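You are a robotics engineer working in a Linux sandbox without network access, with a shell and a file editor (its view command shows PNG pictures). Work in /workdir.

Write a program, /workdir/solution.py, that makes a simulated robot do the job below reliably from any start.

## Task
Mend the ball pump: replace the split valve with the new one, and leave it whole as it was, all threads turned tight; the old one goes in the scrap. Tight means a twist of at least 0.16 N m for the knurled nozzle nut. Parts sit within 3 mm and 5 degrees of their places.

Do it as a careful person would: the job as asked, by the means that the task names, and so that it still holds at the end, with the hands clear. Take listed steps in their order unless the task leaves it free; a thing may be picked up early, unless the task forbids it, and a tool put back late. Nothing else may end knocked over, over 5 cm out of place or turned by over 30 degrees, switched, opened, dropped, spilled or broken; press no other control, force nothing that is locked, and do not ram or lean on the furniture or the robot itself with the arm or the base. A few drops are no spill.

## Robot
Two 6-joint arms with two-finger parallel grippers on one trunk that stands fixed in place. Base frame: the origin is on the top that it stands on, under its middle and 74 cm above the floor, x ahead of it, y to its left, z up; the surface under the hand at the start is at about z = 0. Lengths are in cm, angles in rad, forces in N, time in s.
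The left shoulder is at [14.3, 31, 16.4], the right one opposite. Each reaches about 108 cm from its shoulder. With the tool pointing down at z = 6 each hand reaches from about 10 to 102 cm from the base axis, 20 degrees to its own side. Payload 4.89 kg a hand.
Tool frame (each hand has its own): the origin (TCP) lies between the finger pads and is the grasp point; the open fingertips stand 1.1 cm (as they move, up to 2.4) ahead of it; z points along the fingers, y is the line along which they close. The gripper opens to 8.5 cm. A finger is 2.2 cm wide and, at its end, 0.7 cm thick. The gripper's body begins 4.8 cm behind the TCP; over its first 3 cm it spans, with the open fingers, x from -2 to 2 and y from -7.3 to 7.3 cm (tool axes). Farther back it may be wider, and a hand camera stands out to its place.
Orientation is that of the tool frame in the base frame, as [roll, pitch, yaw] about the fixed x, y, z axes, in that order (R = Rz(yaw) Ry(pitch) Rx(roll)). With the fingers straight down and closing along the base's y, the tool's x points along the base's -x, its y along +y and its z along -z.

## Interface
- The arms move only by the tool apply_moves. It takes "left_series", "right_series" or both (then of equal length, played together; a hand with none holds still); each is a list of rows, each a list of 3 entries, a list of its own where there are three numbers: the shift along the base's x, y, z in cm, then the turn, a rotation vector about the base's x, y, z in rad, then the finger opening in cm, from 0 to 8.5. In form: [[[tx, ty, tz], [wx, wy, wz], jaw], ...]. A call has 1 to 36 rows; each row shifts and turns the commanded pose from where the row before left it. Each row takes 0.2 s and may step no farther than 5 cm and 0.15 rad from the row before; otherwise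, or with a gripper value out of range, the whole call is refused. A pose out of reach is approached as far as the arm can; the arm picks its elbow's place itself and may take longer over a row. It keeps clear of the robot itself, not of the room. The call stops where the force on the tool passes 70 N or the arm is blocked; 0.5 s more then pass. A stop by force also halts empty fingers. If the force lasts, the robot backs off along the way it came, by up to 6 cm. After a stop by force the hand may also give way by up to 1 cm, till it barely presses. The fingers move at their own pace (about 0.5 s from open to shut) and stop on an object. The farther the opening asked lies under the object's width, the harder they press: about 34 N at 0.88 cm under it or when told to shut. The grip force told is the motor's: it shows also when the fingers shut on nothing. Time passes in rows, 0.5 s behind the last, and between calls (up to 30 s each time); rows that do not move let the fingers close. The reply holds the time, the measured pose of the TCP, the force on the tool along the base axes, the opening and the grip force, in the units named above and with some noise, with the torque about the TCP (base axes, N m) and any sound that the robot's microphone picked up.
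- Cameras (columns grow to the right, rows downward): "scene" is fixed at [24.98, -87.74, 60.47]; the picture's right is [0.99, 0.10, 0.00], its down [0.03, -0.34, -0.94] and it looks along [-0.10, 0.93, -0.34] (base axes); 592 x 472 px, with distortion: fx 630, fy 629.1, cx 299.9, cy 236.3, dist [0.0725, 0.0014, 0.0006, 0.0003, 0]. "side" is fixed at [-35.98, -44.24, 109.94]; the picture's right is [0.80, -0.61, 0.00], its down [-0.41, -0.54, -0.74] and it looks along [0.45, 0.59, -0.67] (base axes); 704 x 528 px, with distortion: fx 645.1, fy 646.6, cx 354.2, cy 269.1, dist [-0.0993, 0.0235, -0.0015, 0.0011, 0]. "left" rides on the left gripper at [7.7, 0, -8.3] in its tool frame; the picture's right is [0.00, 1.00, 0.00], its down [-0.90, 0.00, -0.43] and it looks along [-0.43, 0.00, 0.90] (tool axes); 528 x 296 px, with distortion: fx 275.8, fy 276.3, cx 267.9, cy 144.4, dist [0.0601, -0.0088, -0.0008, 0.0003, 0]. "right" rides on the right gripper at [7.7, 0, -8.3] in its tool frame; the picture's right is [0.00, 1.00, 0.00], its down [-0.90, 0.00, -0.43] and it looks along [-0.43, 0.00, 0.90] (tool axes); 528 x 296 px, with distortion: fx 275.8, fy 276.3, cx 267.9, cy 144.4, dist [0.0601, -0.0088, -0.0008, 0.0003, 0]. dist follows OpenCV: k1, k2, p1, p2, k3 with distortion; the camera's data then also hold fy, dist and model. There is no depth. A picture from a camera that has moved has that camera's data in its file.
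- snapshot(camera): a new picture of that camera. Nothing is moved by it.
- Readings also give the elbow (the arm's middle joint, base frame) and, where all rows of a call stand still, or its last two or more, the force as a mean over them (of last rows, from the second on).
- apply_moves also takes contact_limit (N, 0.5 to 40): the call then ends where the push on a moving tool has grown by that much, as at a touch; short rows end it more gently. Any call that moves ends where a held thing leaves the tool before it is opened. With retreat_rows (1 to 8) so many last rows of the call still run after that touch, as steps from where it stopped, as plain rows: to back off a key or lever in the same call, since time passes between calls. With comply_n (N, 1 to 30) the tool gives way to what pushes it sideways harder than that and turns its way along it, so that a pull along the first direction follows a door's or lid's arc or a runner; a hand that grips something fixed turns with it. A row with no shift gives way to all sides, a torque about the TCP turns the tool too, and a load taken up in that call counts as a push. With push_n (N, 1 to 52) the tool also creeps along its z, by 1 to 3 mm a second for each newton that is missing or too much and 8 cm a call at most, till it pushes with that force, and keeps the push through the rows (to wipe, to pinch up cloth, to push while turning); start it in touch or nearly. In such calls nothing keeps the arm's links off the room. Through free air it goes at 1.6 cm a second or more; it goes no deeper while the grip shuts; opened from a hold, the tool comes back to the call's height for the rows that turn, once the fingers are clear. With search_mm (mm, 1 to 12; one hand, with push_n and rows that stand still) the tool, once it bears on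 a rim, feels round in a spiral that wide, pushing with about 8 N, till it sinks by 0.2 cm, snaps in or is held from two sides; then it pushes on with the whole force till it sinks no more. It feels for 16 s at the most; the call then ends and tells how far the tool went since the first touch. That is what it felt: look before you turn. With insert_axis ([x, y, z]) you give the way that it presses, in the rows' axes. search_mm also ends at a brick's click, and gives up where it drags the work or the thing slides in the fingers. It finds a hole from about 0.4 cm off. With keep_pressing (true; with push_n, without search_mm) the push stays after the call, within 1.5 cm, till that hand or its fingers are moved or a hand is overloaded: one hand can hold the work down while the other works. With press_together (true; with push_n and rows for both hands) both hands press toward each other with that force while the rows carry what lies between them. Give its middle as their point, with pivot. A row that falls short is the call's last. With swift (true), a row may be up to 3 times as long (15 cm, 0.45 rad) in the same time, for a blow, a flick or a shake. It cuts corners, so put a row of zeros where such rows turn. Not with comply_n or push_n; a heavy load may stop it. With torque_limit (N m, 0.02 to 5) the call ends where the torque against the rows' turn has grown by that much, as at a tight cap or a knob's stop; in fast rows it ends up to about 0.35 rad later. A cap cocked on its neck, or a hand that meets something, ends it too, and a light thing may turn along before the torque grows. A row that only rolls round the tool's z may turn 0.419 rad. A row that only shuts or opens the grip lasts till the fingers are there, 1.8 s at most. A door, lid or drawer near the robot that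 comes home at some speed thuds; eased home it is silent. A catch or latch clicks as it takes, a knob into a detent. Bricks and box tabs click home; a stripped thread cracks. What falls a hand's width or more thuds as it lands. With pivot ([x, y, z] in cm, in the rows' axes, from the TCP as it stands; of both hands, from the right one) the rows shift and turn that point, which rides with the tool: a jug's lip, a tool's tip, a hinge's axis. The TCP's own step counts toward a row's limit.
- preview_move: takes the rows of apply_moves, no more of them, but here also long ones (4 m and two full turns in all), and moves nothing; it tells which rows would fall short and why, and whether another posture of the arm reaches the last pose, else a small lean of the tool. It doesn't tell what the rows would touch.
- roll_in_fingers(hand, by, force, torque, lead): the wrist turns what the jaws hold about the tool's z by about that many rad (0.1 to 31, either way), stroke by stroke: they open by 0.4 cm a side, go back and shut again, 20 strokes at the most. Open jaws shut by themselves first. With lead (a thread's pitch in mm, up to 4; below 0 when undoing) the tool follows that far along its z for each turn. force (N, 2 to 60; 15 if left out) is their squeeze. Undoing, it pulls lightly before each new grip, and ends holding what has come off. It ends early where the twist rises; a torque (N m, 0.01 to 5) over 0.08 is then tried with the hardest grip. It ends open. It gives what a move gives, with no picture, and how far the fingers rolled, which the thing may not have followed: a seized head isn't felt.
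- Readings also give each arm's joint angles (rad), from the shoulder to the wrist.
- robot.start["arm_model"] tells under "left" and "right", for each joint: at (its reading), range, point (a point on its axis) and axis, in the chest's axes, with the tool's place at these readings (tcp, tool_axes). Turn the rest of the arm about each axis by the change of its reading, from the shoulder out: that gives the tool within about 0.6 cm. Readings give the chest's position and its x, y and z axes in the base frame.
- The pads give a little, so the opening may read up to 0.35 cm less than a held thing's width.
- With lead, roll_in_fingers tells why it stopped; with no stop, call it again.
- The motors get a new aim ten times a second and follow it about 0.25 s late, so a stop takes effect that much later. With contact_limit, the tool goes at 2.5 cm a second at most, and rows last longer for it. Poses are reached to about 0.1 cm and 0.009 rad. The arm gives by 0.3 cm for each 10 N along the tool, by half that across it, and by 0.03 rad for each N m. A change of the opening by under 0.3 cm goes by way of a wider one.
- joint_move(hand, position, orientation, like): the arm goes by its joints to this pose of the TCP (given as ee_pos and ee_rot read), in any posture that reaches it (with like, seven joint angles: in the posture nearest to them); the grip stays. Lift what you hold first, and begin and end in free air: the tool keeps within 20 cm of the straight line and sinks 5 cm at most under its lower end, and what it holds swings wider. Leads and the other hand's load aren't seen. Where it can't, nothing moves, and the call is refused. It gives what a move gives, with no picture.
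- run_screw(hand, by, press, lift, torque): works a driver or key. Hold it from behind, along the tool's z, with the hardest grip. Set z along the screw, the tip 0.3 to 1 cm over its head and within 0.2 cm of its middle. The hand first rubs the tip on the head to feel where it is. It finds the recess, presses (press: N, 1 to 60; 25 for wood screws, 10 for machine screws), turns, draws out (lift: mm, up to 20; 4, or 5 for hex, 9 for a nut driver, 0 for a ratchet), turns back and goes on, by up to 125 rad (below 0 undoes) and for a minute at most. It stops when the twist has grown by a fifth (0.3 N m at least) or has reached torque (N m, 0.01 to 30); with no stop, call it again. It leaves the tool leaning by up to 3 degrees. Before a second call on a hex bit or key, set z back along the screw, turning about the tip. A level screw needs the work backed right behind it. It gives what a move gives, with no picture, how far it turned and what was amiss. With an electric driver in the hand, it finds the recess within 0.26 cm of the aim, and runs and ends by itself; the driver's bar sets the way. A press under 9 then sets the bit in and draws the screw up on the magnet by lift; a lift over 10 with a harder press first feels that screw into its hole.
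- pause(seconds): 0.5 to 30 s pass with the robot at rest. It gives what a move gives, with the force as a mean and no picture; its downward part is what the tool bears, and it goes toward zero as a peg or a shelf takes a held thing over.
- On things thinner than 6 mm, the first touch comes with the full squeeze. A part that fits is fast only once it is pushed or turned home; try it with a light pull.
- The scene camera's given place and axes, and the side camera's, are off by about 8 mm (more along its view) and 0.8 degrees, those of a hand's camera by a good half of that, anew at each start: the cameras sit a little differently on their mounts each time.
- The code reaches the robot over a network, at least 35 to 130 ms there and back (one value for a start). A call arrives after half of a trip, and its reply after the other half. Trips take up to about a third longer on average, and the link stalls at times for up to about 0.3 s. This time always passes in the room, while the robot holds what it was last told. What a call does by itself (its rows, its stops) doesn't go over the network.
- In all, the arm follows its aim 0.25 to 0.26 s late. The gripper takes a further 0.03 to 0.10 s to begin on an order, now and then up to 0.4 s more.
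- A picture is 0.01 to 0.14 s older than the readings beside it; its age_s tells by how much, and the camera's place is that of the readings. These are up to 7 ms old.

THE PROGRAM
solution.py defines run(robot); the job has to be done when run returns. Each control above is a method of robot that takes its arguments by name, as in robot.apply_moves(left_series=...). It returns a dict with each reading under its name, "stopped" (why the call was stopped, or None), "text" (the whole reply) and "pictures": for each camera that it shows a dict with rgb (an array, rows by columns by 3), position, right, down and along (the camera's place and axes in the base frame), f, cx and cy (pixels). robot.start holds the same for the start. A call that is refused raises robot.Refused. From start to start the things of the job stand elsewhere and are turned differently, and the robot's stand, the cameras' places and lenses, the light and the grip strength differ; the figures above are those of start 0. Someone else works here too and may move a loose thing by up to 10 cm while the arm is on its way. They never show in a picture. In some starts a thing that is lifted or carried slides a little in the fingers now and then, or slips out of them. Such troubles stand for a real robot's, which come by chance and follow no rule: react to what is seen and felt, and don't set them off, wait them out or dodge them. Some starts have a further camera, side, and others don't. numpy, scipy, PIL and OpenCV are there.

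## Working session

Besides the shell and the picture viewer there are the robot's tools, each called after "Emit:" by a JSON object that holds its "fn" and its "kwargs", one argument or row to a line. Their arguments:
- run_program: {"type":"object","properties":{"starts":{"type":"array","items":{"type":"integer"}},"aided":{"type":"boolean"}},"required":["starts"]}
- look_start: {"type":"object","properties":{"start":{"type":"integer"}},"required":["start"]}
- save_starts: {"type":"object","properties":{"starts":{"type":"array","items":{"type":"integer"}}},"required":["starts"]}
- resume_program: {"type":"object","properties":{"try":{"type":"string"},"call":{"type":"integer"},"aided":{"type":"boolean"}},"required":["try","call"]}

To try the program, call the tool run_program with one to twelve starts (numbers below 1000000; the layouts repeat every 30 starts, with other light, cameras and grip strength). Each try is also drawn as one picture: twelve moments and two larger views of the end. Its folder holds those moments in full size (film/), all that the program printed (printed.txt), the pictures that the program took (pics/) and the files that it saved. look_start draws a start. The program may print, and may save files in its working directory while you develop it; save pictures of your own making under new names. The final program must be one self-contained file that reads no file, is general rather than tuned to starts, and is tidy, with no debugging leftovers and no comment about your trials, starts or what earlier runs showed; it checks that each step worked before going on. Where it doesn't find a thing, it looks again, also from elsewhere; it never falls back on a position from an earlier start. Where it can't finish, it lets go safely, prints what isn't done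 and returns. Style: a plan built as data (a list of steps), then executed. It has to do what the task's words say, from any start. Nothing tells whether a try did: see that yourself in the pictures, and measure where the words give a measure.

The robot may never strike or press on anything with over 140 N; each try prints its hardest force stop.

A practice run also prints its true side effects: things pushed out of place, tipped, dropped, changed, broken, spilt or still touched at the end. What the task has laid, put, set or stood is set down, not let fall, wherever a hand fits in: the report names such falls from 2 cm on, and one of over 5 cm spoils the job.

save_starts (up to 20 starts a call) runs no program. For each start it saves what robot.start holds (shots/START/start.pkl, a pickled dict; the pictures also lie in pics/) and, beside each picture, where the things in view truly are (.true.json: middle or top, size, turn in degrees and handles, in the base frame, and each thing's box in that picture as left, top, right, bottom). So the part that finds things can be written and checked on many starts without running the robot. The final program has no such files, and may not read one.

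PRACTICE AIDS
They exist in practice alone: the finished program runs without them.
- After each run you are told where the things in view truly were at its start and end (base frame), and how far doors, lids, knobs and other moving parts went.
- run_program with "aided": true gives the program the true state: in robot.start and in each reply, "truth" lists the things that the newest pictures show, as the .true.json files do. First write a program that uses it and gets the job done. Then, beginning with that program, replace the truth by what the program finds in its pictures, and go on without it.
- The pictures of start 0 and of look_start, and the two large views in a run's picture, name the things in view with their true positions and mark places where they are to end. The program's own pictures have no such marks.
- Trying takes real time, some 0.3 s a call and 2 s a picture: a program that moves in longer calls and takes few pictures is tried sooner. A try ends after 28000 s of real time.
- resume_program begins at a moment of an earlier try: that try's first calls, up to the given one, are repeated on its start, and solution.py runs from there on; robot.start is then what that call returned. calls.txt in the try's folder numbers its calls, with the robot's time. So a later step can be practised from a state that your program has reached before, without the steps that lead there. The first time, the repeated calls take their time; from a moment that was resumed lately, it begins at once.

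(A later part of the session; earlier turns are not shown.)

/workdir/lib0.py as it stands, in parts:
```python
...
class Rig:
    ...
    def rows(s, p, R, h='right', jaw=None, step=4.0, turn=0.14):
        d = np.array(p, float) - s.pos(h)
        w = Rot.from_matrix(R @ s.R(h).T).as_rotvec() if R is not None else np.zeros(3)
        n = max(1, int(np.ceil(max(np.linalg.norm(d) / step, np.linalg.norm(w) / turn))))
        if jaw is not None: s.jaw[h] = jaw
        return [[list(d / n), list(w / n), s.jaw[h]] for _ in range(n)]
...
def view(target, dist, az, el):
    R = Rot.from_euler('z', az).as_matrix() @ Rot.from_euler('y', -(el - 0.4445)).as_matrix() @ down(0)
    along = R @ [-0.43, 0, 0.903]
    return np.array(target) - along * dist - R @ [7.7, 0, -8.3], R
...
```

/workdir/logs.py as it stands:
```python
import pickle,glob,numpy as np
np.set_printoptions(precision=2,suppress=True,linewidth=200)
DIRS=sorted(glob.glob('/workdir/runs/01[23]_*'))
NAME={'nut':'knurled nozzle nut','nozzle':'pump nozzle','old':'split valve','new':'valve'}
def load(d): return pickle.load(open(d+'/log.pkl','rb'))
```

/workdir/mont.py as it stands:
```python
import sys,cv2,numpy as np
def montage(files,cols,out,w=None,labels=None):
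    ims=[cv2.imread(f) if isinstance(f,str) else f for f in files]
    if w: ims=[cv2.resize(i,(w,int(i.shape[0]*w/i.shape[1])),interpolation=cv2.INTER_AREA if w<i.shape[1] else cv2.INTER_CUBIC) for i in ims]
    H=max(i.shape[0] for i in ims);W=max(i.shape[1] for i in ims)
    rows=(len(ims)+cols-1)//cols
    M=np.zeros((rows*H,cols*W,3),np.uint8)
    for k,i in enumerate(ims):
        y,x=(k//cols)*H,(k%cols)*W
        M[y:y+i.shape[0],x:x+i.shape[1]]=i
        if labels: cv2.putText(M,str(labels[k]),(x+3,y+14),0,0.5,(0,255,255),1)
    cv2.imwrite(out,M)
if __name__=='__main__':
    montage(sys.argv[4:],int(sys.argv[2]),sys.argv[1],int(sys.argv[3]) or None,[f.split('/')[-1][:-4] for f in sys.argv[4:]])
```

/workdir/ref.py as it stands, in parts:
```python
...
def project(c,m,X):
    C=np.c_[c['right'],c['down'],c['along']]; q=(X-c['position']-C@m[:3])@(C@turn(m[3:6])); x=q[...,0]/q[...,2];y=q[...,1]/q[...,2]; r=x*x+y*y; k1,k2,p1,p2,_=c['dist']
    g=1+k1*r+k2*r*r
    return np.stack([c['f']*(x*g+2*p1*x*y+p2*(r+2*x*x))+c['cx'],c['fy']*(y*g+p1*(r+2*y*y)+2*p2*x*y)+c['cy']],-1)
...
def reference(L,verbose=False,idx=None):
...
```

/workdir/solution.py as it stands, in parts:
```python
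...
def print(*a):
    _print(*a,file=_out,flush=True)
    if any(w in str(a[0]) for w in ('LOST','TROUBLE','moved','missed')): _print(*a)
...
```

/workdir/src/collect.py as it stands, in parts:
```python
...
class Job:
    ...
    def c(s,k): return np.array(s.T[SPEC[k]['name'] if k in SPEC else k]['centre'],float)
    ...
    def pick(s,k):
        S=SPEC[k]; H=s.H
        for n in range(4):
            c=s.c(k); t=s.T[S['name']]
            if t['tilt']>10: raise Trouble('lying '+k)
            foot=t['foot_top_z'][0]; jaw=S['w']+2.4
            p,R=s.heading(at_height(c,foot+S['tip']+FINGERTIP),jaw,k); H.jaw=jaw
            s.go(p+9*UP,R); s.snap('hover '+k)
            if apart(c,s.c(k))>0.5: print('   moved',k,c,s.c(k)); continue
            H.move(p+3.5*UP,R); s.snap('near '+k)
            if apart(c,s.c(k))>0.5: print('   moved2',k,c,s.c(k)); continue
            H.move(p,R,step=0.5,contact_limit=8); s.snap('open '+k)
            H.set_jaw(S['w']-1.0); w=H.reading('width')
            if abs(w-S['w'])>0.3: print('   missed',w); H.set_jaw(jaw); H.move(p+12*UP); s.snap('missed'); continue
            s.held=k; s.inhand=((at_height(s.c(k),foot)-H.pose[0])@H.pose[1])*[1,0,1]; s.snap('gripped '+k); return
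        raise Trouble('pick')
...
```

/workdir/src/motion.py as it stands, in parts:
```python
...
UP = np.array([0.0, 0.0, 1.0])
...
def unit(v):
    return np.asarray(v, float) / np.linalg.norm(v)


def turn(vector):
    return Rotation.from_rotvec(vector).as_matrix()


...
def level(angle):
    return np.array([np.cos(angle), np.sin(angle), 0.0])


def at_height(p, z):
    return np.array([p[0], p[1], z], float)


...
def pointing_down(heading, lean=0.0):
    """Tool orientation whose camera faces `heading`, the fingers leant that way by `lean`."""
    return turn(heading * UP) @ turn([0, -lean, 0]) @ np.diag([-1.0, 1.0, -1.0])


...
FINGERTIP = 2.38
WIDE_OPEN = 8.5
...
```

View /workdir/v/a.png

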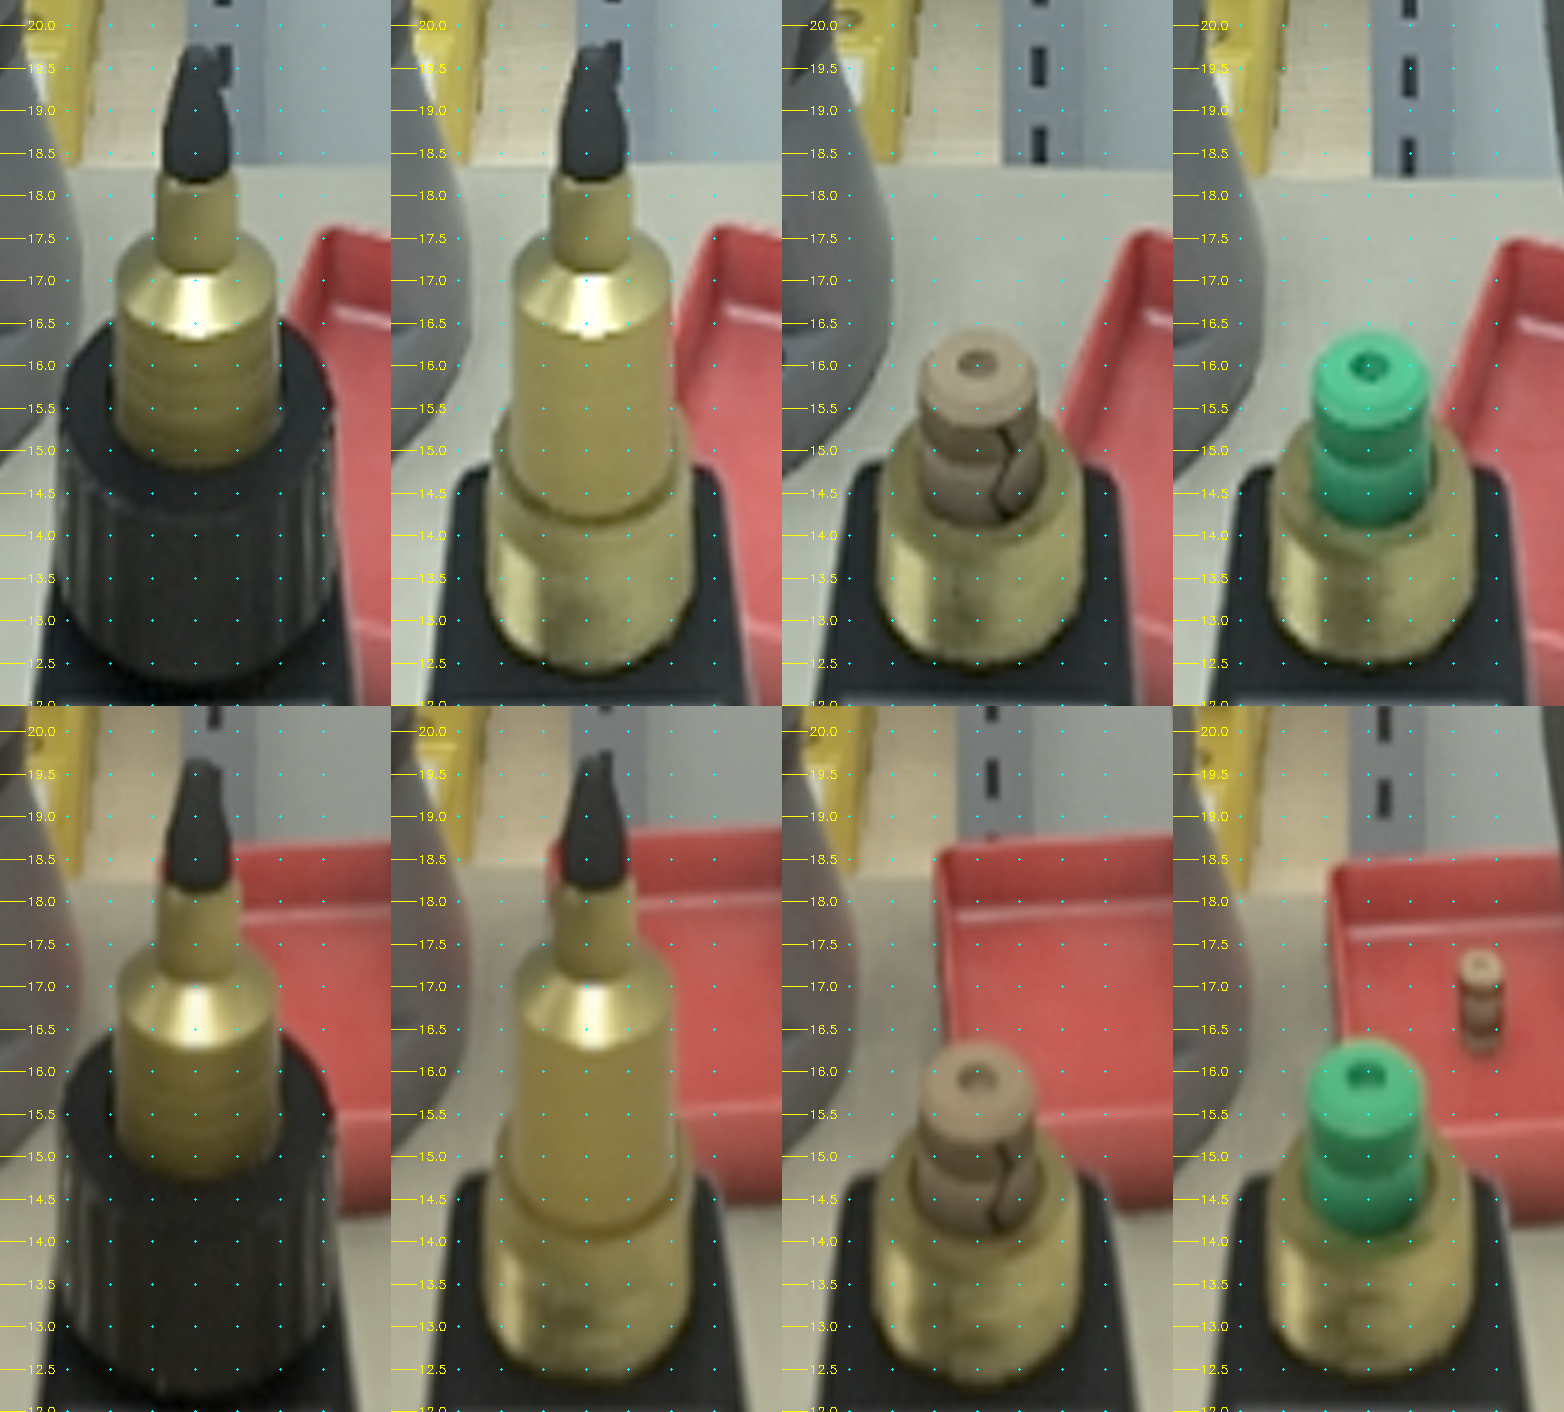

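```bash
cd /workdir; python3 -c "import matplotlib; print(matplotlib.__version__)"; cat > cols.py <<'E'
from logs import *
from ref import project
import cv2
REF=pickle.load(open('ref.pkl','rb'))
a=np.linspace(0,2*np.pi,24,endpoint=False)
def hull(c,m,P,prof):
    X=np.array([[P[0]+r*np.cos(t),P[1]+r*np.sin(t),P[2]+z] for z,r in prof for t in a]); M=np.zeros((296,528),np.uint8)
    cv2.fillConvexPoly(M,cv2.convexHull((project(c,m,X)*16).astype(np.int32)),1,shift=4); return M>0
D={}
for d in DIRS:
    L=load(d); m=REF[d]; off=np.r_[m[6:8]-m[6:8].round(),-0.06]
    im=L[1]['pic']['rgb']; 
    tc=np.median(im[40:200,130:400].reshape(-1,3),0)
    print(d[-8:],tc,[np.median(L[i]['pic']['rgb'][20:120,170:360,1]) for i in (0,1,2,3,14,15,16)])
    def add(k,l,M): 
        px=l['pic']['rgb'][M].astype(float); 
        if len(px): D.setdefault(k,[]).append(px[np.random.randint(len(px),size=80)]/tc)
    for l in L:
        T={t['name']:t for t in l['truth']}; c=l['pic']; tag=l['tag']
        def foot(k): t=T[NAME[k]]; return np.r_[t['centre'][:2],t['foot_top_z'][0]]+off
        w=tag.split()
        if len(w)>1 and w[-1] in NAME and NAME[w[-1]] in T and w[0] in ('hover','near','put','lifted','over','above'):
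            k=w[-1]; h=' held' if l['held'] else ''; f=foot(k)
            if k=='nut' and f[2]>10 and not h: continue
            if k=='nozzle':
                add('brass'+h,l,hull(c,m,f,[(0.2,0.75),(2.2,0.75)])&~hull(c,m,f,[(3.4,0.6),(5,0.4)]))
            elif k=='nut': add('nut'+h,l,hull(c,m,f,[(0.1,1.4),(1.7,1.4)])&~hull(c,m,f,[(1.8,1.15)]))
            else: add(k+h,l,hull(c,m,f,[(1.3,0.5),(2.3,0.5)]))
            if f[2]<0.2 and not h:
                M=hull(c,m,f,[(0,4.5)])&~hull(c,m,f,[(0,2),(5,2)]); M[175:]=0; add('table',l,M)
        if tag=='inspect empty': add('neck',l,hull(c,m,np.r_[m[6:8],0],[(13.7,1.05),(14.7,1.05)])&~hull(c,m,np.r_[m[6:8],0],[(14.8,0.9)]))
    for i in (1,2):
        l=L[i]; t=l['known']['scrap']['top']; add('tray',l,hull(l['pic'],m,np.array(t),[(0,3)]))
        add('holder',l,hull(l['pic'],m,np.r_[m[6:8],2.5]+[-1.4,3.6,0],[(0,0.4)]))
D={k:np.vstack(v) for k,v in D.items()}; pickle.dump(D,open('cols.pkl','wb'))
from mont import montage
I=[]
for k,v in D.items():
    v=v+0.03; u=np.log(v[:,0]/v[:,1]); w=np.log(v[:,2]/v[:,1]); b=np.log(v.max(1))
    im=np.full((300,600,3),255,np.uint8)
    for x,y,z,p in zip(u,w,b,v):
        col=tuple(int(q) for q in np.clip(p[::-1]*140,0,230))
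        cv2.circle(im,(int(150+x*100),int(150-y*100)),1,col,-1); cv2.circle(im,(int(450+(x-y)*80),int(70-z*70)),1,col,-1)
    for t in (-1,-0.5,0,0.5,1): cv2.line(im,(int(150+t*100),0),(int(150+t*100),300),(200,200,200)); cv2.line(im,(0,int(150+t*100)),(300,int(150+t*100)),(200,200,200)); cv2.line(im,(int(450+t*80),0),(int(450+t*80),300),(200,200,200))
    for t in (0,1,2,3): cv2.line(im,(310,70+70*t),(600,70+70*t),(200,200,200))
    cv2.putText(im,k,(5,20),0,0.7,(0,0,0),2); I.append(im)
    print(k,np.percentile(u,[5,50,95]),np.percentile(w,[5,50,95]),np.exp(np.percentile(b,[5,50,95])))
montage(I,3,'v/a.png',540)
E
python3 cols.py
```

```text
_start11 [115. 117. 105.] [np.float64(108.0), np.float64(133.0), np.float64(88.0), np.float64(107.0), np.float64(72.0), np.float64(67.0), np.float64(86.0)]
_start14 [153. 152. 130.] [np.float64(136.0), np.float64(178.0), np.float64(121.0), np.float64(140.0), np.float64(90.0), np.float64(70.0), np.float64(97.0)]
2_start3 [130. 129. 119.] [np.float64(116.0), np.float64(152.0), np.float64(98.0), np.float64(139.0), np.float64(84.0), np.float64(77.0), np.float64(86.0)]
2_start4 [108. 114.  99.] [np.float64(108.0), np.float64(129.0), np.float64(92.0), np.float64(117.0), np.float64(78.0), np.float64(66.0), np.float64(80.0)]
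2_start6 [151. 149. 136.] [np.float64(141.0), np.float64(175.0), np.float64(110.0), np.float64(146.0), np.float64(100.0), np.float64(78.0), np.float64(100.0)]
2_start8 [114. 117. 102.] [np.float64(111.0), np.float64(130.0), np.float64(83.0), np.float64(108.0), np.float64(72.0), np.float64(55.0), np.float64(75.0)]
3_start1 [134. 136. 131.] [np.float64(147.0), np.float64(158.0), np.float64(107.0), np.float64(141.0), np.float64(105.0), np.float64(87.0), np.float64(107.0)]
_start10 [131. 126. 105.] [np.float64(122.0), np.float64(149.0), np.float64(101.0), np.float64(122.0), np.float64(83.0), np.float64(73.0), np.float64(100.0)]
_start12 [113. 105.  87.] [np.float64(91.0), np.float64(118.0), np.float64(93.0), np.float64(100.0), np.float64(78.0), np.float64(68.0), np.float64(76.0)]
_start13 [131. 132. 123.] [np.float64(132.0), np.float64(153.0), np.float64(105.0), np.float64(113.0), np.float64(90.0), np.float64(83.0), np.float64(88.0)]
_start15 [150. 145. 131.] [np.float64(142.0), np.float64(169.0), np.float64(94.0), np.float64(141.0), np.float64(87.0), np.float64(80.0), np.float64(99.0)]
_start16 [115. 123. 113.] [np.float64(118.0), np.float64(145.0), np.float64(90.0), np.float64(122.0), np.float64(82.0), np.float64(70.0), np.float64(91.0)]
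_start17 [171. 184. 172.] [np.float64(157.0), np.float64(209.0), np.float64(121.0), np.float64(157.0), np.float64(114.0), np.float64(84.0), np.float64(122.0)]
_start18 [125. 125. 115.] [np.float64(116.0), np.float64(145.0), np.float64(93.0), np.float64(109.0), np.float64(75.0), np.float64(66.0), np.float64(82.0)]
3_start2 [117. 123. 117.] [np.float64(115.0), np.float64(148.0), np.float64(87.0), np.float64(128.0), np.float64(80.0), np.float64(71.0), np.float64(81.0)]
3_start5 [154. 154. 146.] [np.float64(156.0), np.float64(177.0), np.float64(116.0), np.float64(155.0), np.float64(98.0), np.float64(79.0), np.float64(100.0)]
3_start7 [146. 142. 117.] [np.float64(130.0), np.float64(166.0), np.float64(104.0), np.float64(124.0), np.float64(83.0), np.float64(68.0), np.float64(87.0)]
3_start9 [158. 158. 141.] [np.float64(132.0), np.float64(183.0), np.float64(111.0), np.float64(152.0), np.float64(95.0), np.float64(89.0), np.float64(105.0)]
nut held [-0.19 -0.04  0.07] [-0.16 -0.    0.15] [0.06 0.13 0.25]
nut [-0.16 -0.07  0.03] [-0.17  0.05  0.14] [0.12 0.17 0.24]
table [-0.05 -0.01  0.02] [-0.07 -0.04 -0.02] [0.49 0.69 0.93]
brass [0.04 0.1  0.17] [-0.78 -0.49 -0.38] [0.37 0.59 1.05]
brass held [0.03 0.13 0.2 ] [-0.88 -0.63 -0.41] [0.07 0.42 0.7 ]
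old [0.1  0.14 0.28] [-0.33 -0.2  -0.16] [0.3  0.53 0.76]
old held [0.04 0.18 0.3 ] [-0.59 -0.3  -0.12] [0.06 0.14 0.38]
neck [0.04 0.08 0.11] [-0.53 -0.44 -0.31] [0.56 0.78 1.11]
new [-1.5  -1.01 -0.75] [-0.45 -0.34 -0.28] [0.4  0.64 0.89]
new held [-1.42 -0.94 -0.51] [-0.62 -0.4  -0.25] [0.07 0.19 0.56]
tray [0.61 0.88 1.02] [0.01 0.05 0.1 ] [0.94 1.08 1.4 ]
holder [-0.41 -0.35 -0.29] [0.36 0.42 0.45] [0.9  1.14 1.32]Traceback (most recent call last):
  File "<string>", line 1, in <module>
    import matplotlib; print(matplotlib.__version__)
    ^^^^^^^^^^^^^^^^^
ModuleNotFoundError: No module named 'matplotlib'
```

View /workdir/v/a.png

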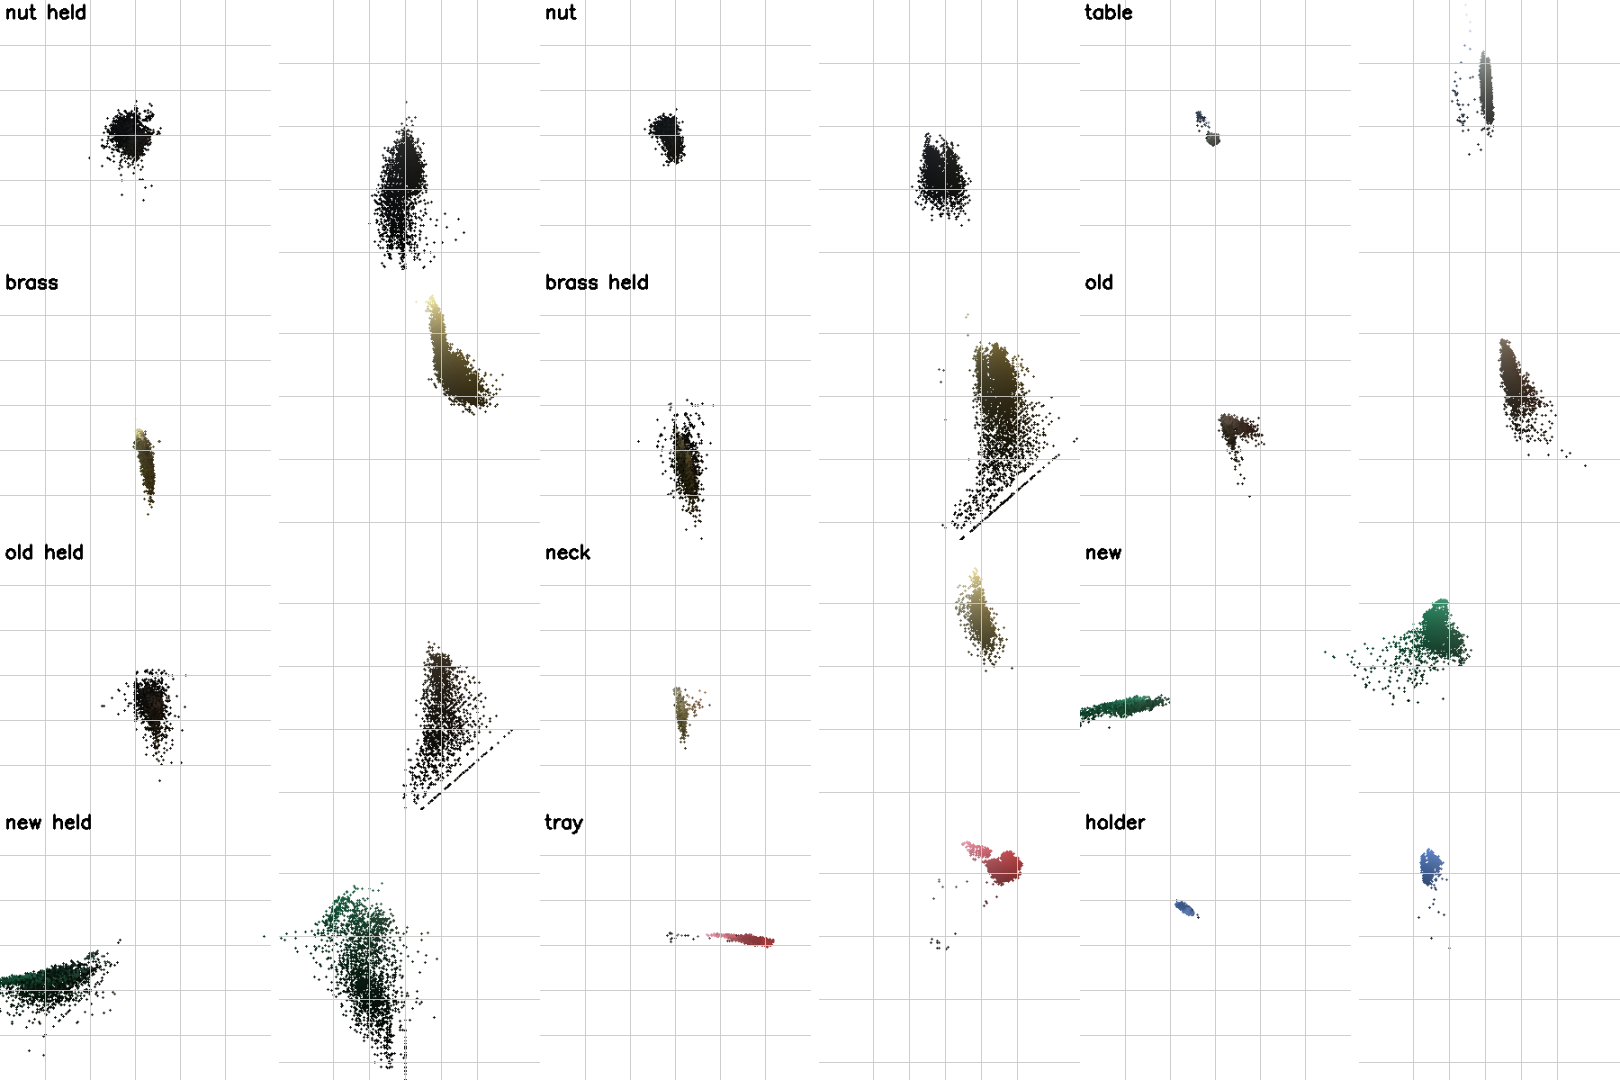

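```bash
cd /workdir; cat > ref2.py <<'E'
from ref import *
np.set_printoptions(precision=3)
M=Rotation.from_matrix(np.array([[0,-0.9027,-0.4303],[1,0,0],[0,-0.4303,0.9027]])).as_matrix()
def retool(L):
    for l in L:
        p,R=l['pose']; C=R@M; c=l['pic']; c['position']=p+R@[7.7,0,-8.3]; c['right'],c['down'],c['along']=C.T
if __name__=='__main__':
  R={}
  for d in DIRS:
    L=load(d); retool(L); x,e,n=reference(L); print(d[-8:],x[:3],x[3:6]*57.3,x[6:],'%.2f'%e,n); R[d]=x
  pickle.dump(R,open('ref2.pkl','wb'))
E
python3 ref2.py
```

```text
_start11 [-0.249  0.091 -0.183] [-0.104  0.031 -0.292] [16.987 19.959  3.409  5.683  0.869] 0.15 135
_start14 [0.008 0.151 0.937] [-0.19   0.283 -0.379] [16.991 19.951  3.416  5.684  0.769] 0.19 137
2_start3 [ 0.217 -0.199 -0.345] [-0.126  0.325 -0.228] [16.992 24.95   3.409  5.679  0.834] 0.14 140
2_start4 [ 0.401 -0.416 -0.241] [-0.059  0.012  0.554] [16.978 19.94   3.409  5.682  0.741] 0.18 138
2_start6 [-0.202  0.028  0.62 ] [-0.203  0.04  -0.068] [16.992 19.952  3.407  5.683  0.813] 0.18 142
2_start8 [ 0.2   -0.02  -0.113] [-0.034  0.091  0.159] [17.027 19.956  3.397  5.676  0.722] 0.18 148
3_start1 [ 0.378 -0.206  0.153] [-0.35   0.133  0.327] [16.981 19.975  3.411  5.683  0.964] 0.16 111
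_start10 [-0.001 -0.058  0.265] [-0.139 -0.292 -0.344] [16.988 19.96   3.409  5.69   0.75 ] 0.16 134
_start12 [-0.016  0.343 -0.873] [-0.23   0.208  0.924] [16.971 19.952  3.413  5.691  0.683] 0.15 147
_start13 [-0.164  0.125  0.427] [-0.02  -0.066  0.627] [16.958 19.953  3.407  5.671  0.738] 0.17 152
_start15 [ 0.228 -0.062 -0.768] [ 0.02  -0.188 -0.151] [17.003 19.954  3.408  5.692  0.83 ] 0.14 68
_start16 [-0.404 -0.037  0.12 ] [-0.555 -0.109  0.069] [16.981 24.938  3.41   5.686  0.741] 0.18 151
_start17 [-0.203  0.067 -0.169] [ 0.283 -0.085 -0.487] [16.981 19.958  3.411  5.693  0.819] 0.14 108
_start18 [ 0.615  0.022 -0.464] [ 0.074  0.179 -0.099] [16.99  19.956  3.407  5.682  0.8  ] 0.14 141
3_start2 [0.146 0.169 0.371] [-0.627 -0.229  0.468] [16.987 19.954  3.4    5.673  0.804] 0.14 138
3_start5 [0.598 0.006 0.316] [-0.321  0.089  0.326] [17.015 19.968  3.404  5.703  0.879] 0.17 124
3_start7 [ 0.238  0.127 -0.702] [-0.165  0.169  0.477] [16.985 19.955  3.407  5.68   0.815] 0.15 138
3_start9 [ 0.489 -0.308 -0.061] [-0.324  0.378 -0.013] [16.982 19.961  3.409  5.687  0.886] 0.16 119
```

```bash
cd /workdir; cat > src/things.py <<'E'


# ---------------------------------------------------------------- the things of the job

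Place = namedtuple('Place', 'foot axis')
Solid = namedtuple('Solid', 'owner material points')


def circle(centre, axis, radius):
    across = unit(np.cross(axis, [1, 0, 0] if abs(axis[0]) < 0.7 else [0, 1, 0]))
    angles = np.linspace(0, 2 * np.pi, 20, endpoint=False)[:, None]
    return centre + radius * (np.cos(angles) * across + np.sin(angles) * np.cross(axis, across))


def oblong(centre, yaw, length, width):
    corners = [[i * length / 2, j * width / 2, 0] for i in (-1, 1) for j in (-1, 1)]
    return centre + corners @ turn(yaw * UP).T


@dataclass(eq=False)
class Part:
    """A turned part. Heights count from its foot."""
    name: str
    sections: list        # from the foot up: material and rings as (height, radius)
    width: float          # where the fingers hold it
    grip: float           # height of the fingertips
    seat: float           # height of its foot over the table when it is in the pump
    rest: float = 0.0     # it lies this much over its seat until it is screwed down
    bore: tuple = ()      # radius of the hole through it, at its foot and at its top
    droop: float = 0.0    # lying on its side, its top end points down by this angle

    @property
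    def height(self):
        return self.sections[-1][1][-1][0]

    @property
    def radius(self):
        return max(r for _, rings in self.sections for _, r in rings)

    @property
    def material(self):
        return self.sections[0][0]

    def middle(self, place):
        return place.foot + self.height / 2 * place.axis

    def lying(self, middle, yaw, floor):
        axis = np.cos(self.droop) * level(yaw) - np.sin(self.droop) * UP
        return Place(at_height(middle - self.height / 2 * axis, floor + self.radius), axis)

    def solids(self, place, eye):
        """Its convex pieces, the one farthest from the eye first."""
        foot, axis = place
        pieces = [Solid(self, material, np.vstack([circle(foot + h * axis, axis, r) for h, r in rings]))
                  for material, rings in self.sections]
        if (eye - self.middle(place)) @ axis < 0:
            pieces.reverse()
        if self.bore:
            ends = [circle(foot + h * axis, axis, r) for h, r in zip((0, self.height), self.bore)]
            pieces.append(Solid(self, 'hole', np.vstack(ends)))
        return pieces


VALVE_RINGS = [(0, 0.55), (0.15, 0.7), (2.25, 0.7), (2.4, 0.55)]
OLD_VALVE = Part('split valve', [('brown', VALVE_RINGS)], width=1.4, grip=1.42, seat=13.6)
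NEW_VALVE = Part('new valve', [('green', VALVE_RINGS)], width=1.4, grip=1.42, seat=13.6)
NOZZLE = Part('nozzle', [('brass', [(0, 1.15), (0.25, 1.15)]),
                         ('brass', [(0.25, 0.95), (2.25, 0.95), (2.75, 0.5)]),
                         ('brass', [(2.75, 0.5), (3.7, 0.45)]),
                         ('black', [(3.7, 0.4), (4.1, 0.4), (4.9, 0.18)])],
              width=1.9, grip=0.5, seat=14.8, droop=0.11)
NUT = Part('nozzle nut', [('black', [(0, 1.62), (1.8, 1.62)])],
           width=3.25, grip=0.25, seat=13.9, rest=0.48, bore=(1.2, 1.0))
HEAD_TOP, NECK_TOP, PUMP_TOP = 13.6, 14.8, 19.7
PLATE_SIZE, HOLDER_SIZE, SCREW_SPACING = (13.2, 8.6, 0.6), (9.2, 4.4, 2.6), (11.37, 6.82, 0.8)
TRAY_SIZE, TRAY_FLOOR = (12.0, 9.0, 2.8), 0.4
LEAFLET_LEAN, LEAFLET_WIDTH, LEAFLET_LENGTH = 0.49, 42.0, 30.0


def pump_solids(spot, yaw, stack, eye, lift=0.0):
    """The pump's head with these parts on it, the last one raised by `lift`, in the order of painting."""
    def drum(owner, material, radius, low, high):
        return Solid(owner, material, np.vstack([circle(at_height(spot, z), UP, radius) for z in (low, high)]))

    head = [oblong(at_height(spot, z), yaw, 3.5, 3.5) for z in (12.2, HEAD_TOP)]
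    solids = [Solid('head', 'black', np.vstack(head)), drum('neck', 'brass', 1.2, HEAD_TOP, NECK_TOP),
              drum('bore', 'black', 0.75, NECK_TOP, NECK_TOP)]
    for part in stack:
        foot = at_height(spot, part.seat + (lift if part is stack[-1] else 0))
        if part is NOZZLE:
            solids += NOZZLE.solids(Place(foot, UP), eye)
        elif part is NUT:
            top = foot[2] + NUT.height
            solids += [drum(NUT, 'black', NUT.radius, foot[2], top),
                       drum(NOZZLE, 'brass', 0.95, top, max(top, NECK_TOP + 2.25))]
            solids += NOZZLE.solids(Place(at_height(spot, NECK_TOP), UP), eye)[2:]
        else:
            solids.append(drum(part, part.material, 0.68, max(NECK_TOP, foot[2]), foot[2] + part.height - 0.07))
    return solids


def tray_solids(x, y, yaw):
    length, width, height = TRAY_SIZE
    corners = [oblong([x, y, 0], yaw, length - 0.8, width - 0.8), oblong([x, y, height], yaw, length - 0.2, width - 0.2)]
    return [Solid('tray', 'red', np.vstack(corners))]
E
cat > src/vision.py <<'E'


# ---------------------------------------------------------------- seeing

def ramp(x, zero, one):
    return np.clip((x - zero) / (one - zero), 0, 1)


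def table_colour(rgb):
    """The commonest colour in the middle of a picture of the table."""
    pixels = cv2.blur(rgb, (5, 5))[20:190:2, 110:-110:2].reshape(-1, 3) + 1.0
    tint = np.log(pixels[:, [0, 2]] / pixels[:, [1]])
    centre = np.median(tint, axis=0)
    for reach in (0.1, 0.06, 0.04, 0.03, 0.03):
        near = np.linalg.norm(tint - centre, axis=1) < reach
        centre = tint[near].mean(axis=0)
    return np.median(pixels[near, 1]) * np.exp([centre[0], 0, centre[1]])


class Camera:
    """The right hand's camera: its lens, its mount on the tool and how the table looks to it."""

    def __init__(self, picture, tool):
        p, R = tool
        self.focal = np.array([picture['f'], picture['fy']])
        self.centre = np.array([picture['cx'], picture['cy']])
        self.distortion = np.array(picture['dist'], float)
        self.given = ((picture['position'] - p) @ R,
                      R.T @ np.column_stack([picture[name] for name in ('right', 'down', 'along')]))
        self.table = table_colour(picture['rgb'])
        self.correct(np.zeros(6))

    def correct(self, error):
        self.place, self.axes = self.given[0] + error[:3], self.given[1] @ turn(error[3:6])

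    def pose_to_see(self, target, distance, heading, lean=0.0):
        """The tool pose that has the target a little above the middle of the picture."""
        R = pointing_down(heading, lean)
        return target - R @ (self.place + distance * self.axes @ unit([0, -0.1, 1])), R


class View:
    """One picture, and the means to measure in it."""

    def __init__(self, camera, rgb, tool, jaw):
        self.camera, self.rgb, self.tool = camera, rgb, tool
        self.size = rgb.shape[:2]
        self.hidden = self.cover(self.fingers(jaw))
        self.maps = {}

    @property
    def eye(self):
        return self.tool[0] + self.tool[1] @ self.camera.place

    def project(self, points):
        q = (points - self.eye) @ self.tool[1] @ self.camera.axes
        x, y = np.moveaxis(q[..., :2] / np.maximum(q[..., 2:], 0.5), -1, 0)
        k1, k2, p1, p2, k3 = self.camera.distortion
        rr = np.minimum(x * x + y * y, 2.0)
        gain = 1 + rr * (k1 + rr * (k2 + rr * k3)) + 2 * (p1 * y + p2 * x)
        return np.stack([x * gain + p2 * rr, y * gain + p1 * rr], -1) * self.camera.focal + self.camera.centre

    def rays(self, pixels):
        flat = (np.reshape(pixels, (-1, 1, 2)) - self.camera.centre) / self.camera.focal
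        flat = cv2.undistortPoints(flat, np.eye(3), self.camera.distortion)[:, 0]
        rays = np.column_stack([flat, np.ones(len(flat))]) @ (self.tool[1] @ self.camera.axes).T
        return rays / np.linalg.norm(rays, axis=1, keepdims=True)

    def on_level(self, pixels, z):
        rays = self.rays(pixels)
        return self.eye + rays * (z - self.eye[2]) / np.minimum(rays[:, 2:], -0.05)

    def from_above(self, image, centre, z, reach, step):
        """The image laid on the level z round the centre: rows along y, columns along x."""
        ticks = np.arange(-round(reach / step), round(reach / step) + 1) * step
        grid = np.stack(np.meshgrid(centre[0] + ticks, centre[1] + ticks, [z]), -1)[:, :, 0]
        pixels = self.project(grid).astype(np.float32)
        return cv2.remap(image.astype(np.float32), pixels[..., 0], pixels[..., 1], cv2.INTER_LINEAR)

    def fingers(self, jaw):
        """Convex pieces round the gripper's pads and links."""
        tip = FINGERTIP - 1.3 * (jaw / WIDE_OPEN) ** 3
        pad = [(0.05, tip + 0.15), (0.95, tip + 0.15), (1.5, tip - 2.5), (0.05, -3)]
        link = [(0.1, tip - 2.4), (2.9, tip - 2.6), (5.2, tip - 5.5), (5, -6), (0.1, -6)]
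        p, R = self.tool
        return [p + np.array([[x, side * (jaw / 2 + y), z] for y, z in outline for x in (-1.3, 1.3)]) @ R.T
                for side in (-1, 1) for outline in (pad, link)]

    def cover(self, bodies):
        """The pixels that these convex bodies cover."""
        mask = np.zeros(self.size, np.uint8)
        for points in bodies:
            cv2.fillConvexPoly(mask, cv2.convexHull(self.project(points).round().astype(np.int32)), 1)
        return mask > 0

    def likeness(self, material):
        """For each pixel, from 0 to 1, how much it looks like this material."""
        if material not in self.maps:
            colour = cv2.GaussianBlur((self.rgb / self.camera.table).astype(np.float32), (0, 0), 0.7) + 0.02
            red, blue = np.log(colour[..., 0] / colour[..., 1]), np.log(colour[..., 2] / colour[..., 1])
            light = colour.max(axis=2)
            around = cv2.blur(cv2.dilate(np.minimum(light, 1), np.ones((31, 31))), (31, 31))
            tests = {
                'table': [ramp(np.hypot(red, blue), 0.09, 0.05), ramp(light, 0.25, 0.35)],
                'green': [ramp(red, -0.2, -0.55), ramp(blue, 0.0, -0.15)],
                'red': [ramp(red, 0.25, 0.5), ramp(blue, -0.35, -0.2)],
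                'blue': [ramp(blue, 0.25, 0.35), ramp(red, -0.15, -0.3)],
                'brass': [ramp(blue, -0.12, -0.34), ramp(abs(red - 0.1), 0.3, 0.17), ramp(light, 0.08, 0.16)],
                'brown': [ramp(red, 0.03, 0.11), ramp(red, 0.5, 0.35), ramp(blue, -0.03, -0.11),
                          ramp(blue + 1.2 * red, -0.28, -0.16)],
                'black': [ramp(light / np.maximum(around, 0.5), 0.55, 0.3), ramp(np.hypot(red, blue), 0.5, 0.3)],
            }
            self.maps = {name: np.prod(factors, axis=0) for name, factors in tests.items()}
            self.maps['brass'] = np.maximum(self.maps['brass'], 0.6 * ramp(light, 1.15, 1.35) * (blue < -0.03))
        return self.maps[material]

    def blobs(self, material, hidden):
        """The patches of this material: their pixels, as columns and rows."""
        mask = ((self.likeness(material) > 0.5) & ~self.hidden & ~hidden).astype(np.uint8)
        count, labels, stats, _ = cv2.connectedComponentsWithStats(cv2.morphologyEx(mask, cv2.MORPH_CLOSE, np.ones((3, 3))))
        return [np.argwhere(labels == k)[:, ::-1] for k in range(1, count) if stats[k, cv2.CC_STAT_AREA] >= 12]


class Canvas:
    """The piece of a view round a thing, on which models of the thing are painted and compared."""

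    def __init__(self, view, solids, margin, hidden=False):
        self.view = view
        points = np.vstack([solid.points for solid in solids])
        pixels = view.project(points)
        border = margin * view.camera.focal[0] / np.linalg.norm(points.mean(axis=0) - view.eye) + 3
        last = np.array(view.size[::-1])
        self.corner = np.clip(pixels.min(axis=0) - border, 0, last - 2).astype(int)
        far = np.clip(pixels.max(axis=0) + border, self.corner + 2, last).astype(int)
        self.window = np.s_[self.corner[1]:far[1], self.corner[0]:far[0]]
        self.zoom = int(np.clip(300 // (far - self.corner).max(), 1, 5))
        self.open = self.enlarged(~(view.hidden | hidden))
        self.votes = {}

    def enlarged(self, image):
        return cv2.resize(image[self.window].astype(np.float32), None, fx=self.zoom, fy=self.zoom)

    def paint(self, solids):
        """For each pixel the number, from 1 on, of the solid that shows there."""
        labels = np.zeros(self.open.shape, np.uint8)
        for number, solid in enumerate(solids, 1):
            pixels = (self.view.project(solid.points) - self.corner + 0.5) * self.zoom - 0.5
            pixels = np.clip(16 * pixels, -1e6, 1e6).round().astype(np.int32)
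            if solid.material == 'hole':
                ends = [cv2.fillConvexPoly(np.zeros_like(labels), end, 1, shift=4) for end in np.split(pixels, 2)]
                labels[(ends[0] & ends[1]) > 0] = 0
            else:
                cv2.fillConvexPoly(labels, cv2.convexHull(pixels), number, shift=4)
        return labels

    def compare(self, solids, owner=None):
        """Pixels that agree less those that don't, and the pixels painted; for all solids or those of one owner."""
        labels, balance, area = self.paint(solids), 0.0, 0
        for number, solid in enumerate(solids, 1):
            if solid.material != 'hole' and owner in (None, solid.owner):
                if solid.material not in self.votes:
                    self.votes[solid.material] = (2 * self.enlarged(self.view.likeness(solid.material)) - 1) * self.open
                mask = cv2.compare(labels, number, cv2.CMP_EQ)
                count = cv2.countNonZero(mask)
                balance += count * cv2.mean(self.votes[solid.material], mask)[0]
                area += count
        return balance, area

    def agreement(self, solids, owner=None):
        """From -1 to 1: how well the picture bears the model out."""
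        balance, area = self.compare(solids, owner)
        return balance / max(area, 1)

    def fit(self, model, guess, steps, halvings=5):
        """The parameters near the guess at which the model matches best."""
        best, steps = np.array(guess, float), np.array(steps, float)
        top = self.compare(model(best))[0]
        moves = [np.array(move) for move in product((0, -1, 1), repeat=len(best)) if 0 < np.abs(move).sum() <= 2]
        for _ in range(halvings):
            for _ in range(6):
                scores = [self.compare(model(best + move * steps))[0] for move in moves]
                if max(scores) <= top:
                    break
                best, top = best + moves[np.argmax(scores)] * steps, max(scores)
            steps /= 2
        return best


def find_screws(view, centre, yaws, reach):
    """The holder plate's middle and yaw as this view has them, and its four screws' pixels (NaN if not seen)."""
    step, height = 0.06, SCREW_SPACING[2]
    ticks = np.arange(-11, 12) * step
    spot = ramp(np.hypot(*np.meshgrid(ticks, ticks)), 0.48, 0.36).astype(np.float32)
    light = view.from_above(view.rgb[..., :2].mean(axis=2), centre, height, reach + 8.5, step)
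    light += np.random.default_rng(0).normal(0, 4, light.shape).astype(np.float32)
    match = cv2.matchTemplate(light, spot, cv2.TM_CCOEFF_NORMED)
    middle, span = len(match) // 2, round(reach / step)
    wide = cv2.dilate(np.maximum(match, 0), np.ones((5, 5))) ** 2

    def window(image, offset, half):
        x, y = (offset[:2] / step).round().astype(int) + middle
        return image[y - half:y + half + 1, x - half:x + half + 1]

    sums = [sum(window(wide, corner, span) for corner in oblong(np.zeros(3), yaw, *SCREW_SPACING[:2])) for yaw in yaws]
    k, row, column_ = np.unravel_index(np.argmax(sums), np.shape(sums))
    shift = np.array([column_ - span, row - span, 0]) * step
    pixels = np.full((4, 2), np.nan)
    for i, corner in enumerate(oblong(shift, yaws[k], *SCREW_SPACING[:2])):
        patch = window(match, corner, 7)
        if patch.max() > 0.65:
            weights = np.maximum(patch - 0.8 * patch.max(), 0)
            offset = [(weights.sum(axis=a) * np.arange(-7, 8)).sum() / weights.sum() for a in (0, 1)]
            point = at_height(centre[:2] + ((corner[:2] / step).round() + offset) * step, height)
            pixels[i] = view.project(point)
    return at_height(centre, 0) + shift, yaws[k], pixels


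def calibrate(camera, sightings, centre, yaw):
    """Corrects the camera's mount so that all sightings of the screws agree.

    Returns the plate's middle and yaw, and the typical miss in pixels."""
    def misses(x):
        camera.correct(x)
        screws = oblong([x[6], x[7], SCREW_SPACING[2] + x[9]], x[8], *SCREW_SPACING[:2])
        seen = np.concatenate([(view.project(screws) - pixels).ravel() for view, pixels in sightings])
        return np.concatenate([seen[np.isfinite(seen)], 0.4 * x[:3], 25 * x[3:6], 3 * x[9:]])

    x = np.r_[np.zeros(6), centre[:2], yaw, 0]
    for scale in (2.0, 0.4):
        x = least_squares(misses, x, loss='cauchy', f_scale=scale).x
    return at_height(x[6:8], 0), x[8], np.median(np.abs(misses(x)[:-7]))
E
python3 - <<'E'
s=open('/workdir/src/motion.py').read()
s=s.replace("import cv2\nimport numpy as np\nfrom scipy.optimize import least_squares, minimize\n","from collections import namedtuple\nfrom dataclasses import dataclass\nfrom itertools import combinations, product\n\nimport cv2\nimport numpy as np\nfrom scipy.optimize import least_squares\n")
open('/workdir/src/motion.py','w').write(s)
E
cat > lib.py <<'E'
for _f in ('motion','things','vision'): exec(compile(open(f'/workdir/src/{_f}.py').read(),_f,'exec'))
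from logs import *
from mont import montage
import time
REF=pickle.load(open('/workdir/ref2.pkl','rb'))
PART={'nut':NUT,'nozzle':NOZZLE,'old':OLD_VALVE,'new':NEW_VALVE}
def mkview(cam,l): return View(cam,l['pic']['rgb'],l['pose'],l['jaw'])
def calib(L,idx=(1,2,3,4,5,7)):
    cam=Camera(L[1]['pic'],L[1]['pose']); c=np.array(L[1]['known']['pump nozzle']['centre'])+[0.5,-0.5,0]; S=[]
    for i in idx:
        v=mkview(cam,L[i]); cc,yaw,px=find_screws(v,c,np.pi/2+np.arange(-0.06,0.061,0.02),2.0); S.append((v,px))
    return cam,calibrate(cam,S,c,np.pi/2),S
def overlay(v,solids,k=4,pad=14):
    P=np.vstack([v.project(s.points) for s in solids]); a=np.maximum(P.min(0)-pad,0).astype(int); b=np.minimum(P.max(0)+pad,[528,296]).astype(int)
    im=(255*(v.rgb[a[1]:b[1],a[0]:b[0],::-1]/255.)**0.6).astype(np.uint8); im[v.hidden[a[1]:b[1],a[0]:b[0]],0]=160
    k=max(1,300//max(im.shape[:2])); im=cv2.resize(im,None,fx=k,fy=k,interpolation=cv2.INTER_CUBIC)
    for s in solids:
        if s.material!='hole': cv2.polylines(im,[cv2.convexHull((((v.project(s.points)-a+0.5)*k-0.5)*16).astype(np.int32))],True,(0,255,255),1,cv2.LINE_AA,4)
    return im
E
cat > t1.py <<'E'
from lib import *
M=Rotation.from_matrix(np.array([[0,-0.9027,-0.4303],[1,0,0],[0,-0.4303,0.9027]])).as_matrix()
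E={}
for d in DIRS:
    L=load(d); x=REF[d]; place=np.array([7.7,0,-8.3])+M@x[:3]; axes=M@turn(x[3:6]); out=[]
    for idx in ((1,2,3,4,5),(1,2,3,4,5,7),(1,2,3,5,7,9),(1,2,5,7,9,12)):
        t=time.time(); cam,(c,yaw,e),S=calib(L,idx)
        # where a thing at a given tool point would be put, on its level
        errs=[]
        for X in ([0,0,6],[0,0,12]):
            r=cam.axes@axes.T@(X-place); Y=cam.place+r*(X[2]-cam.place[2])/r[2]; errs+=list((Y-X)[:2])
        E.setdefault(idx,[]).append(errs); out.append('%d %.2f'%(sum(np.isfinite(p[:,0]).sum() for v,p in S),e))
    print(d[-8:],out,c,'%.3f'%yaw,np.array(errs),cam.table,'%.2f'%(time.time()-t))
for k,v in E.items(): print(k,np.mean(v,0),np.std(v,0),np.abs(v).max(0))
E
python3 t1.py
```

```text
_start11 ['20 0.10', '24 0.10', '23 0.17', '22 0.14'] [16.98 19.96  0.  ] 1.577 [0.   0.09 0.   0.06] [123.84 132.   117.51] 0.12
_start14 ['19 0.11', '23 0.10', '22 0.11', '22 0.11'] [17.   19.95  0.  ] 1.578 [0.02 0.07 0.01 0.04] [169.51 168.   141.04] 0.11
2_start3 ['20 0.10', '24 0.12', '23 0.14', '22 0.11'] [16.97 24.95  0.  ] 1.571 [-0.09  0.01 -0.06  0.  ] [146.25 148.   133.96] 0.11
2_start4 ['20 0.13', '24 0.13', '23 0.11', '22 0.16'] [16.97 19.95  0.  ] 1.576 [-0.08  0.06 -0.06  0.03] [118.09 123.   105.68] 0.12
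2_start6 ['20 0.10', '24 0.09', '23 0.15', '22 0.11'] [16.98 19.96  0.  ] 1.575 [-0.11  0.03 -0.08  0.02] [166.87 169.   150.59] 0.10
2_start8 ['20 0.11', '24 0.15', '23 0.16', '22 0.17'] [17.03 19.96  0.  ] 1.574 [-0.03  0.   -0.02 -0.  ] [125.77 128.   110.24] 0.11
3_start1 ['19 0.10', '23 0.11', '22 0.14', '22 0.14'] [16.96 19.97  0.  ] 1.571 [-0.04 -0.04 -0.02 -0.03] [146.78 155.   147.56] 0.10
_start10 ['20 0.09', '24 0.09', '23 0.14', '22 0.15'] [16.99 19.96  0.  ] 1.580 [-0.1   0.11 -0.07  0.07] [145.01 140.   114.35] 0.12
_start12 ['20 0.11', '24 0.10', '23 0.11', '22 0.09'] [16.97 19.95  0.  ] 1.572 [-0.04  0.03 -0.03  0.02] [122.71 118.    96.67] 0.09
_start13 ['20 0.10', '24 0.09', '23 0.12', '22 0.11'] [16.94 19.96  0.  ] 1.581 [-0.06  0.08 -0.04  0.04] [143.49 145.   132.47] 0.12
_start15 ['20 0.13', '24 0.14', '23 0.16', '22 0.12'] [17.01 19.96  0.  ] 1.574 [0.01 0.03 0.   0.02] [166.92 167.   147.52] 0.10
_start16 ['19 0.09', '23 0.13', '22 0.16', '22 0.12'] [16.98 24.95  0.  ] 1.571 [-0.01 -0.03 -0.01 -0.02] [130.17 138.   124.31] 0.12
_start17 ['19 0.08', '23 0.13', '22 0.13', '22 0.13'] [16.98 19.95  0.  ] 1.574 [-0.05  0.   -0.04  0.  ] [185.54 199.   181.72] 0.10
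_start18 ['20 0.07', '24 0.08', '23 0.12', '22 0.10'] [16.97 19.95  0.  ] 1.571 [-0.09 -0.   -0.06 -0.  ] [138.35 141.   127.1 ] 0.12
3_start2 ['20 0.08', '24 0.09', '23 0.08', '22 0.14'] [16.98 19.95  0.  ] 1.571 [-0.05  0.03 -0.02  0.02] [131.3  142.   131.17] 0.10
3_start5 ['19 0.13', '23 0.13', '22 0.15', '22 0.18'] [17.01 19.95  0.  ] 1.571 [-0.07  0.01 -0.05  0.  ] [168.79 171.   159.53] 0.12
3_start7 ['20 0.08', '24 0.10', '23 0.15', '22 0.10'] [16.98 19.95  0.  ] 1.575 [-0.11  0.06 -0.08  0.04] [161.91 158.   127.01] 0.09
3_start9 ['19 0.09', '23 0.11', '22 0.14', '22 0.10'] [16.96 19.95  0.  ] 1.574 [-0.12  0.05 -0.08  0.04] [175.25 175.   153.71] 0.12
(1, 2, 3, 4, 5) [ 0.08 -0.04  0.06 -0.03] [0.08 0.09 0.06 0.06] [0.21 0.2  0.16 0.15]
(1, 2, 3, 4, 5, 7) [ 0.09 -0.07  0.07 -0.06] [0.08 0.08 0.06 0.06] [0.23 0.19 0.18 0.15]
(1, 2, 3, 5, 7, 9) [-0.02  0.03 -0.01  0.02] [0.07 0.06 0.05 0.04] [0.17 0.18 0.13 0.12]
(1, 2, 5, 7, 9, 12) [-0.06  0.03 -0.04  0.02] [0.04 0.04 0.03 0.03] [0.12 0.11 0.08 0.07]
```

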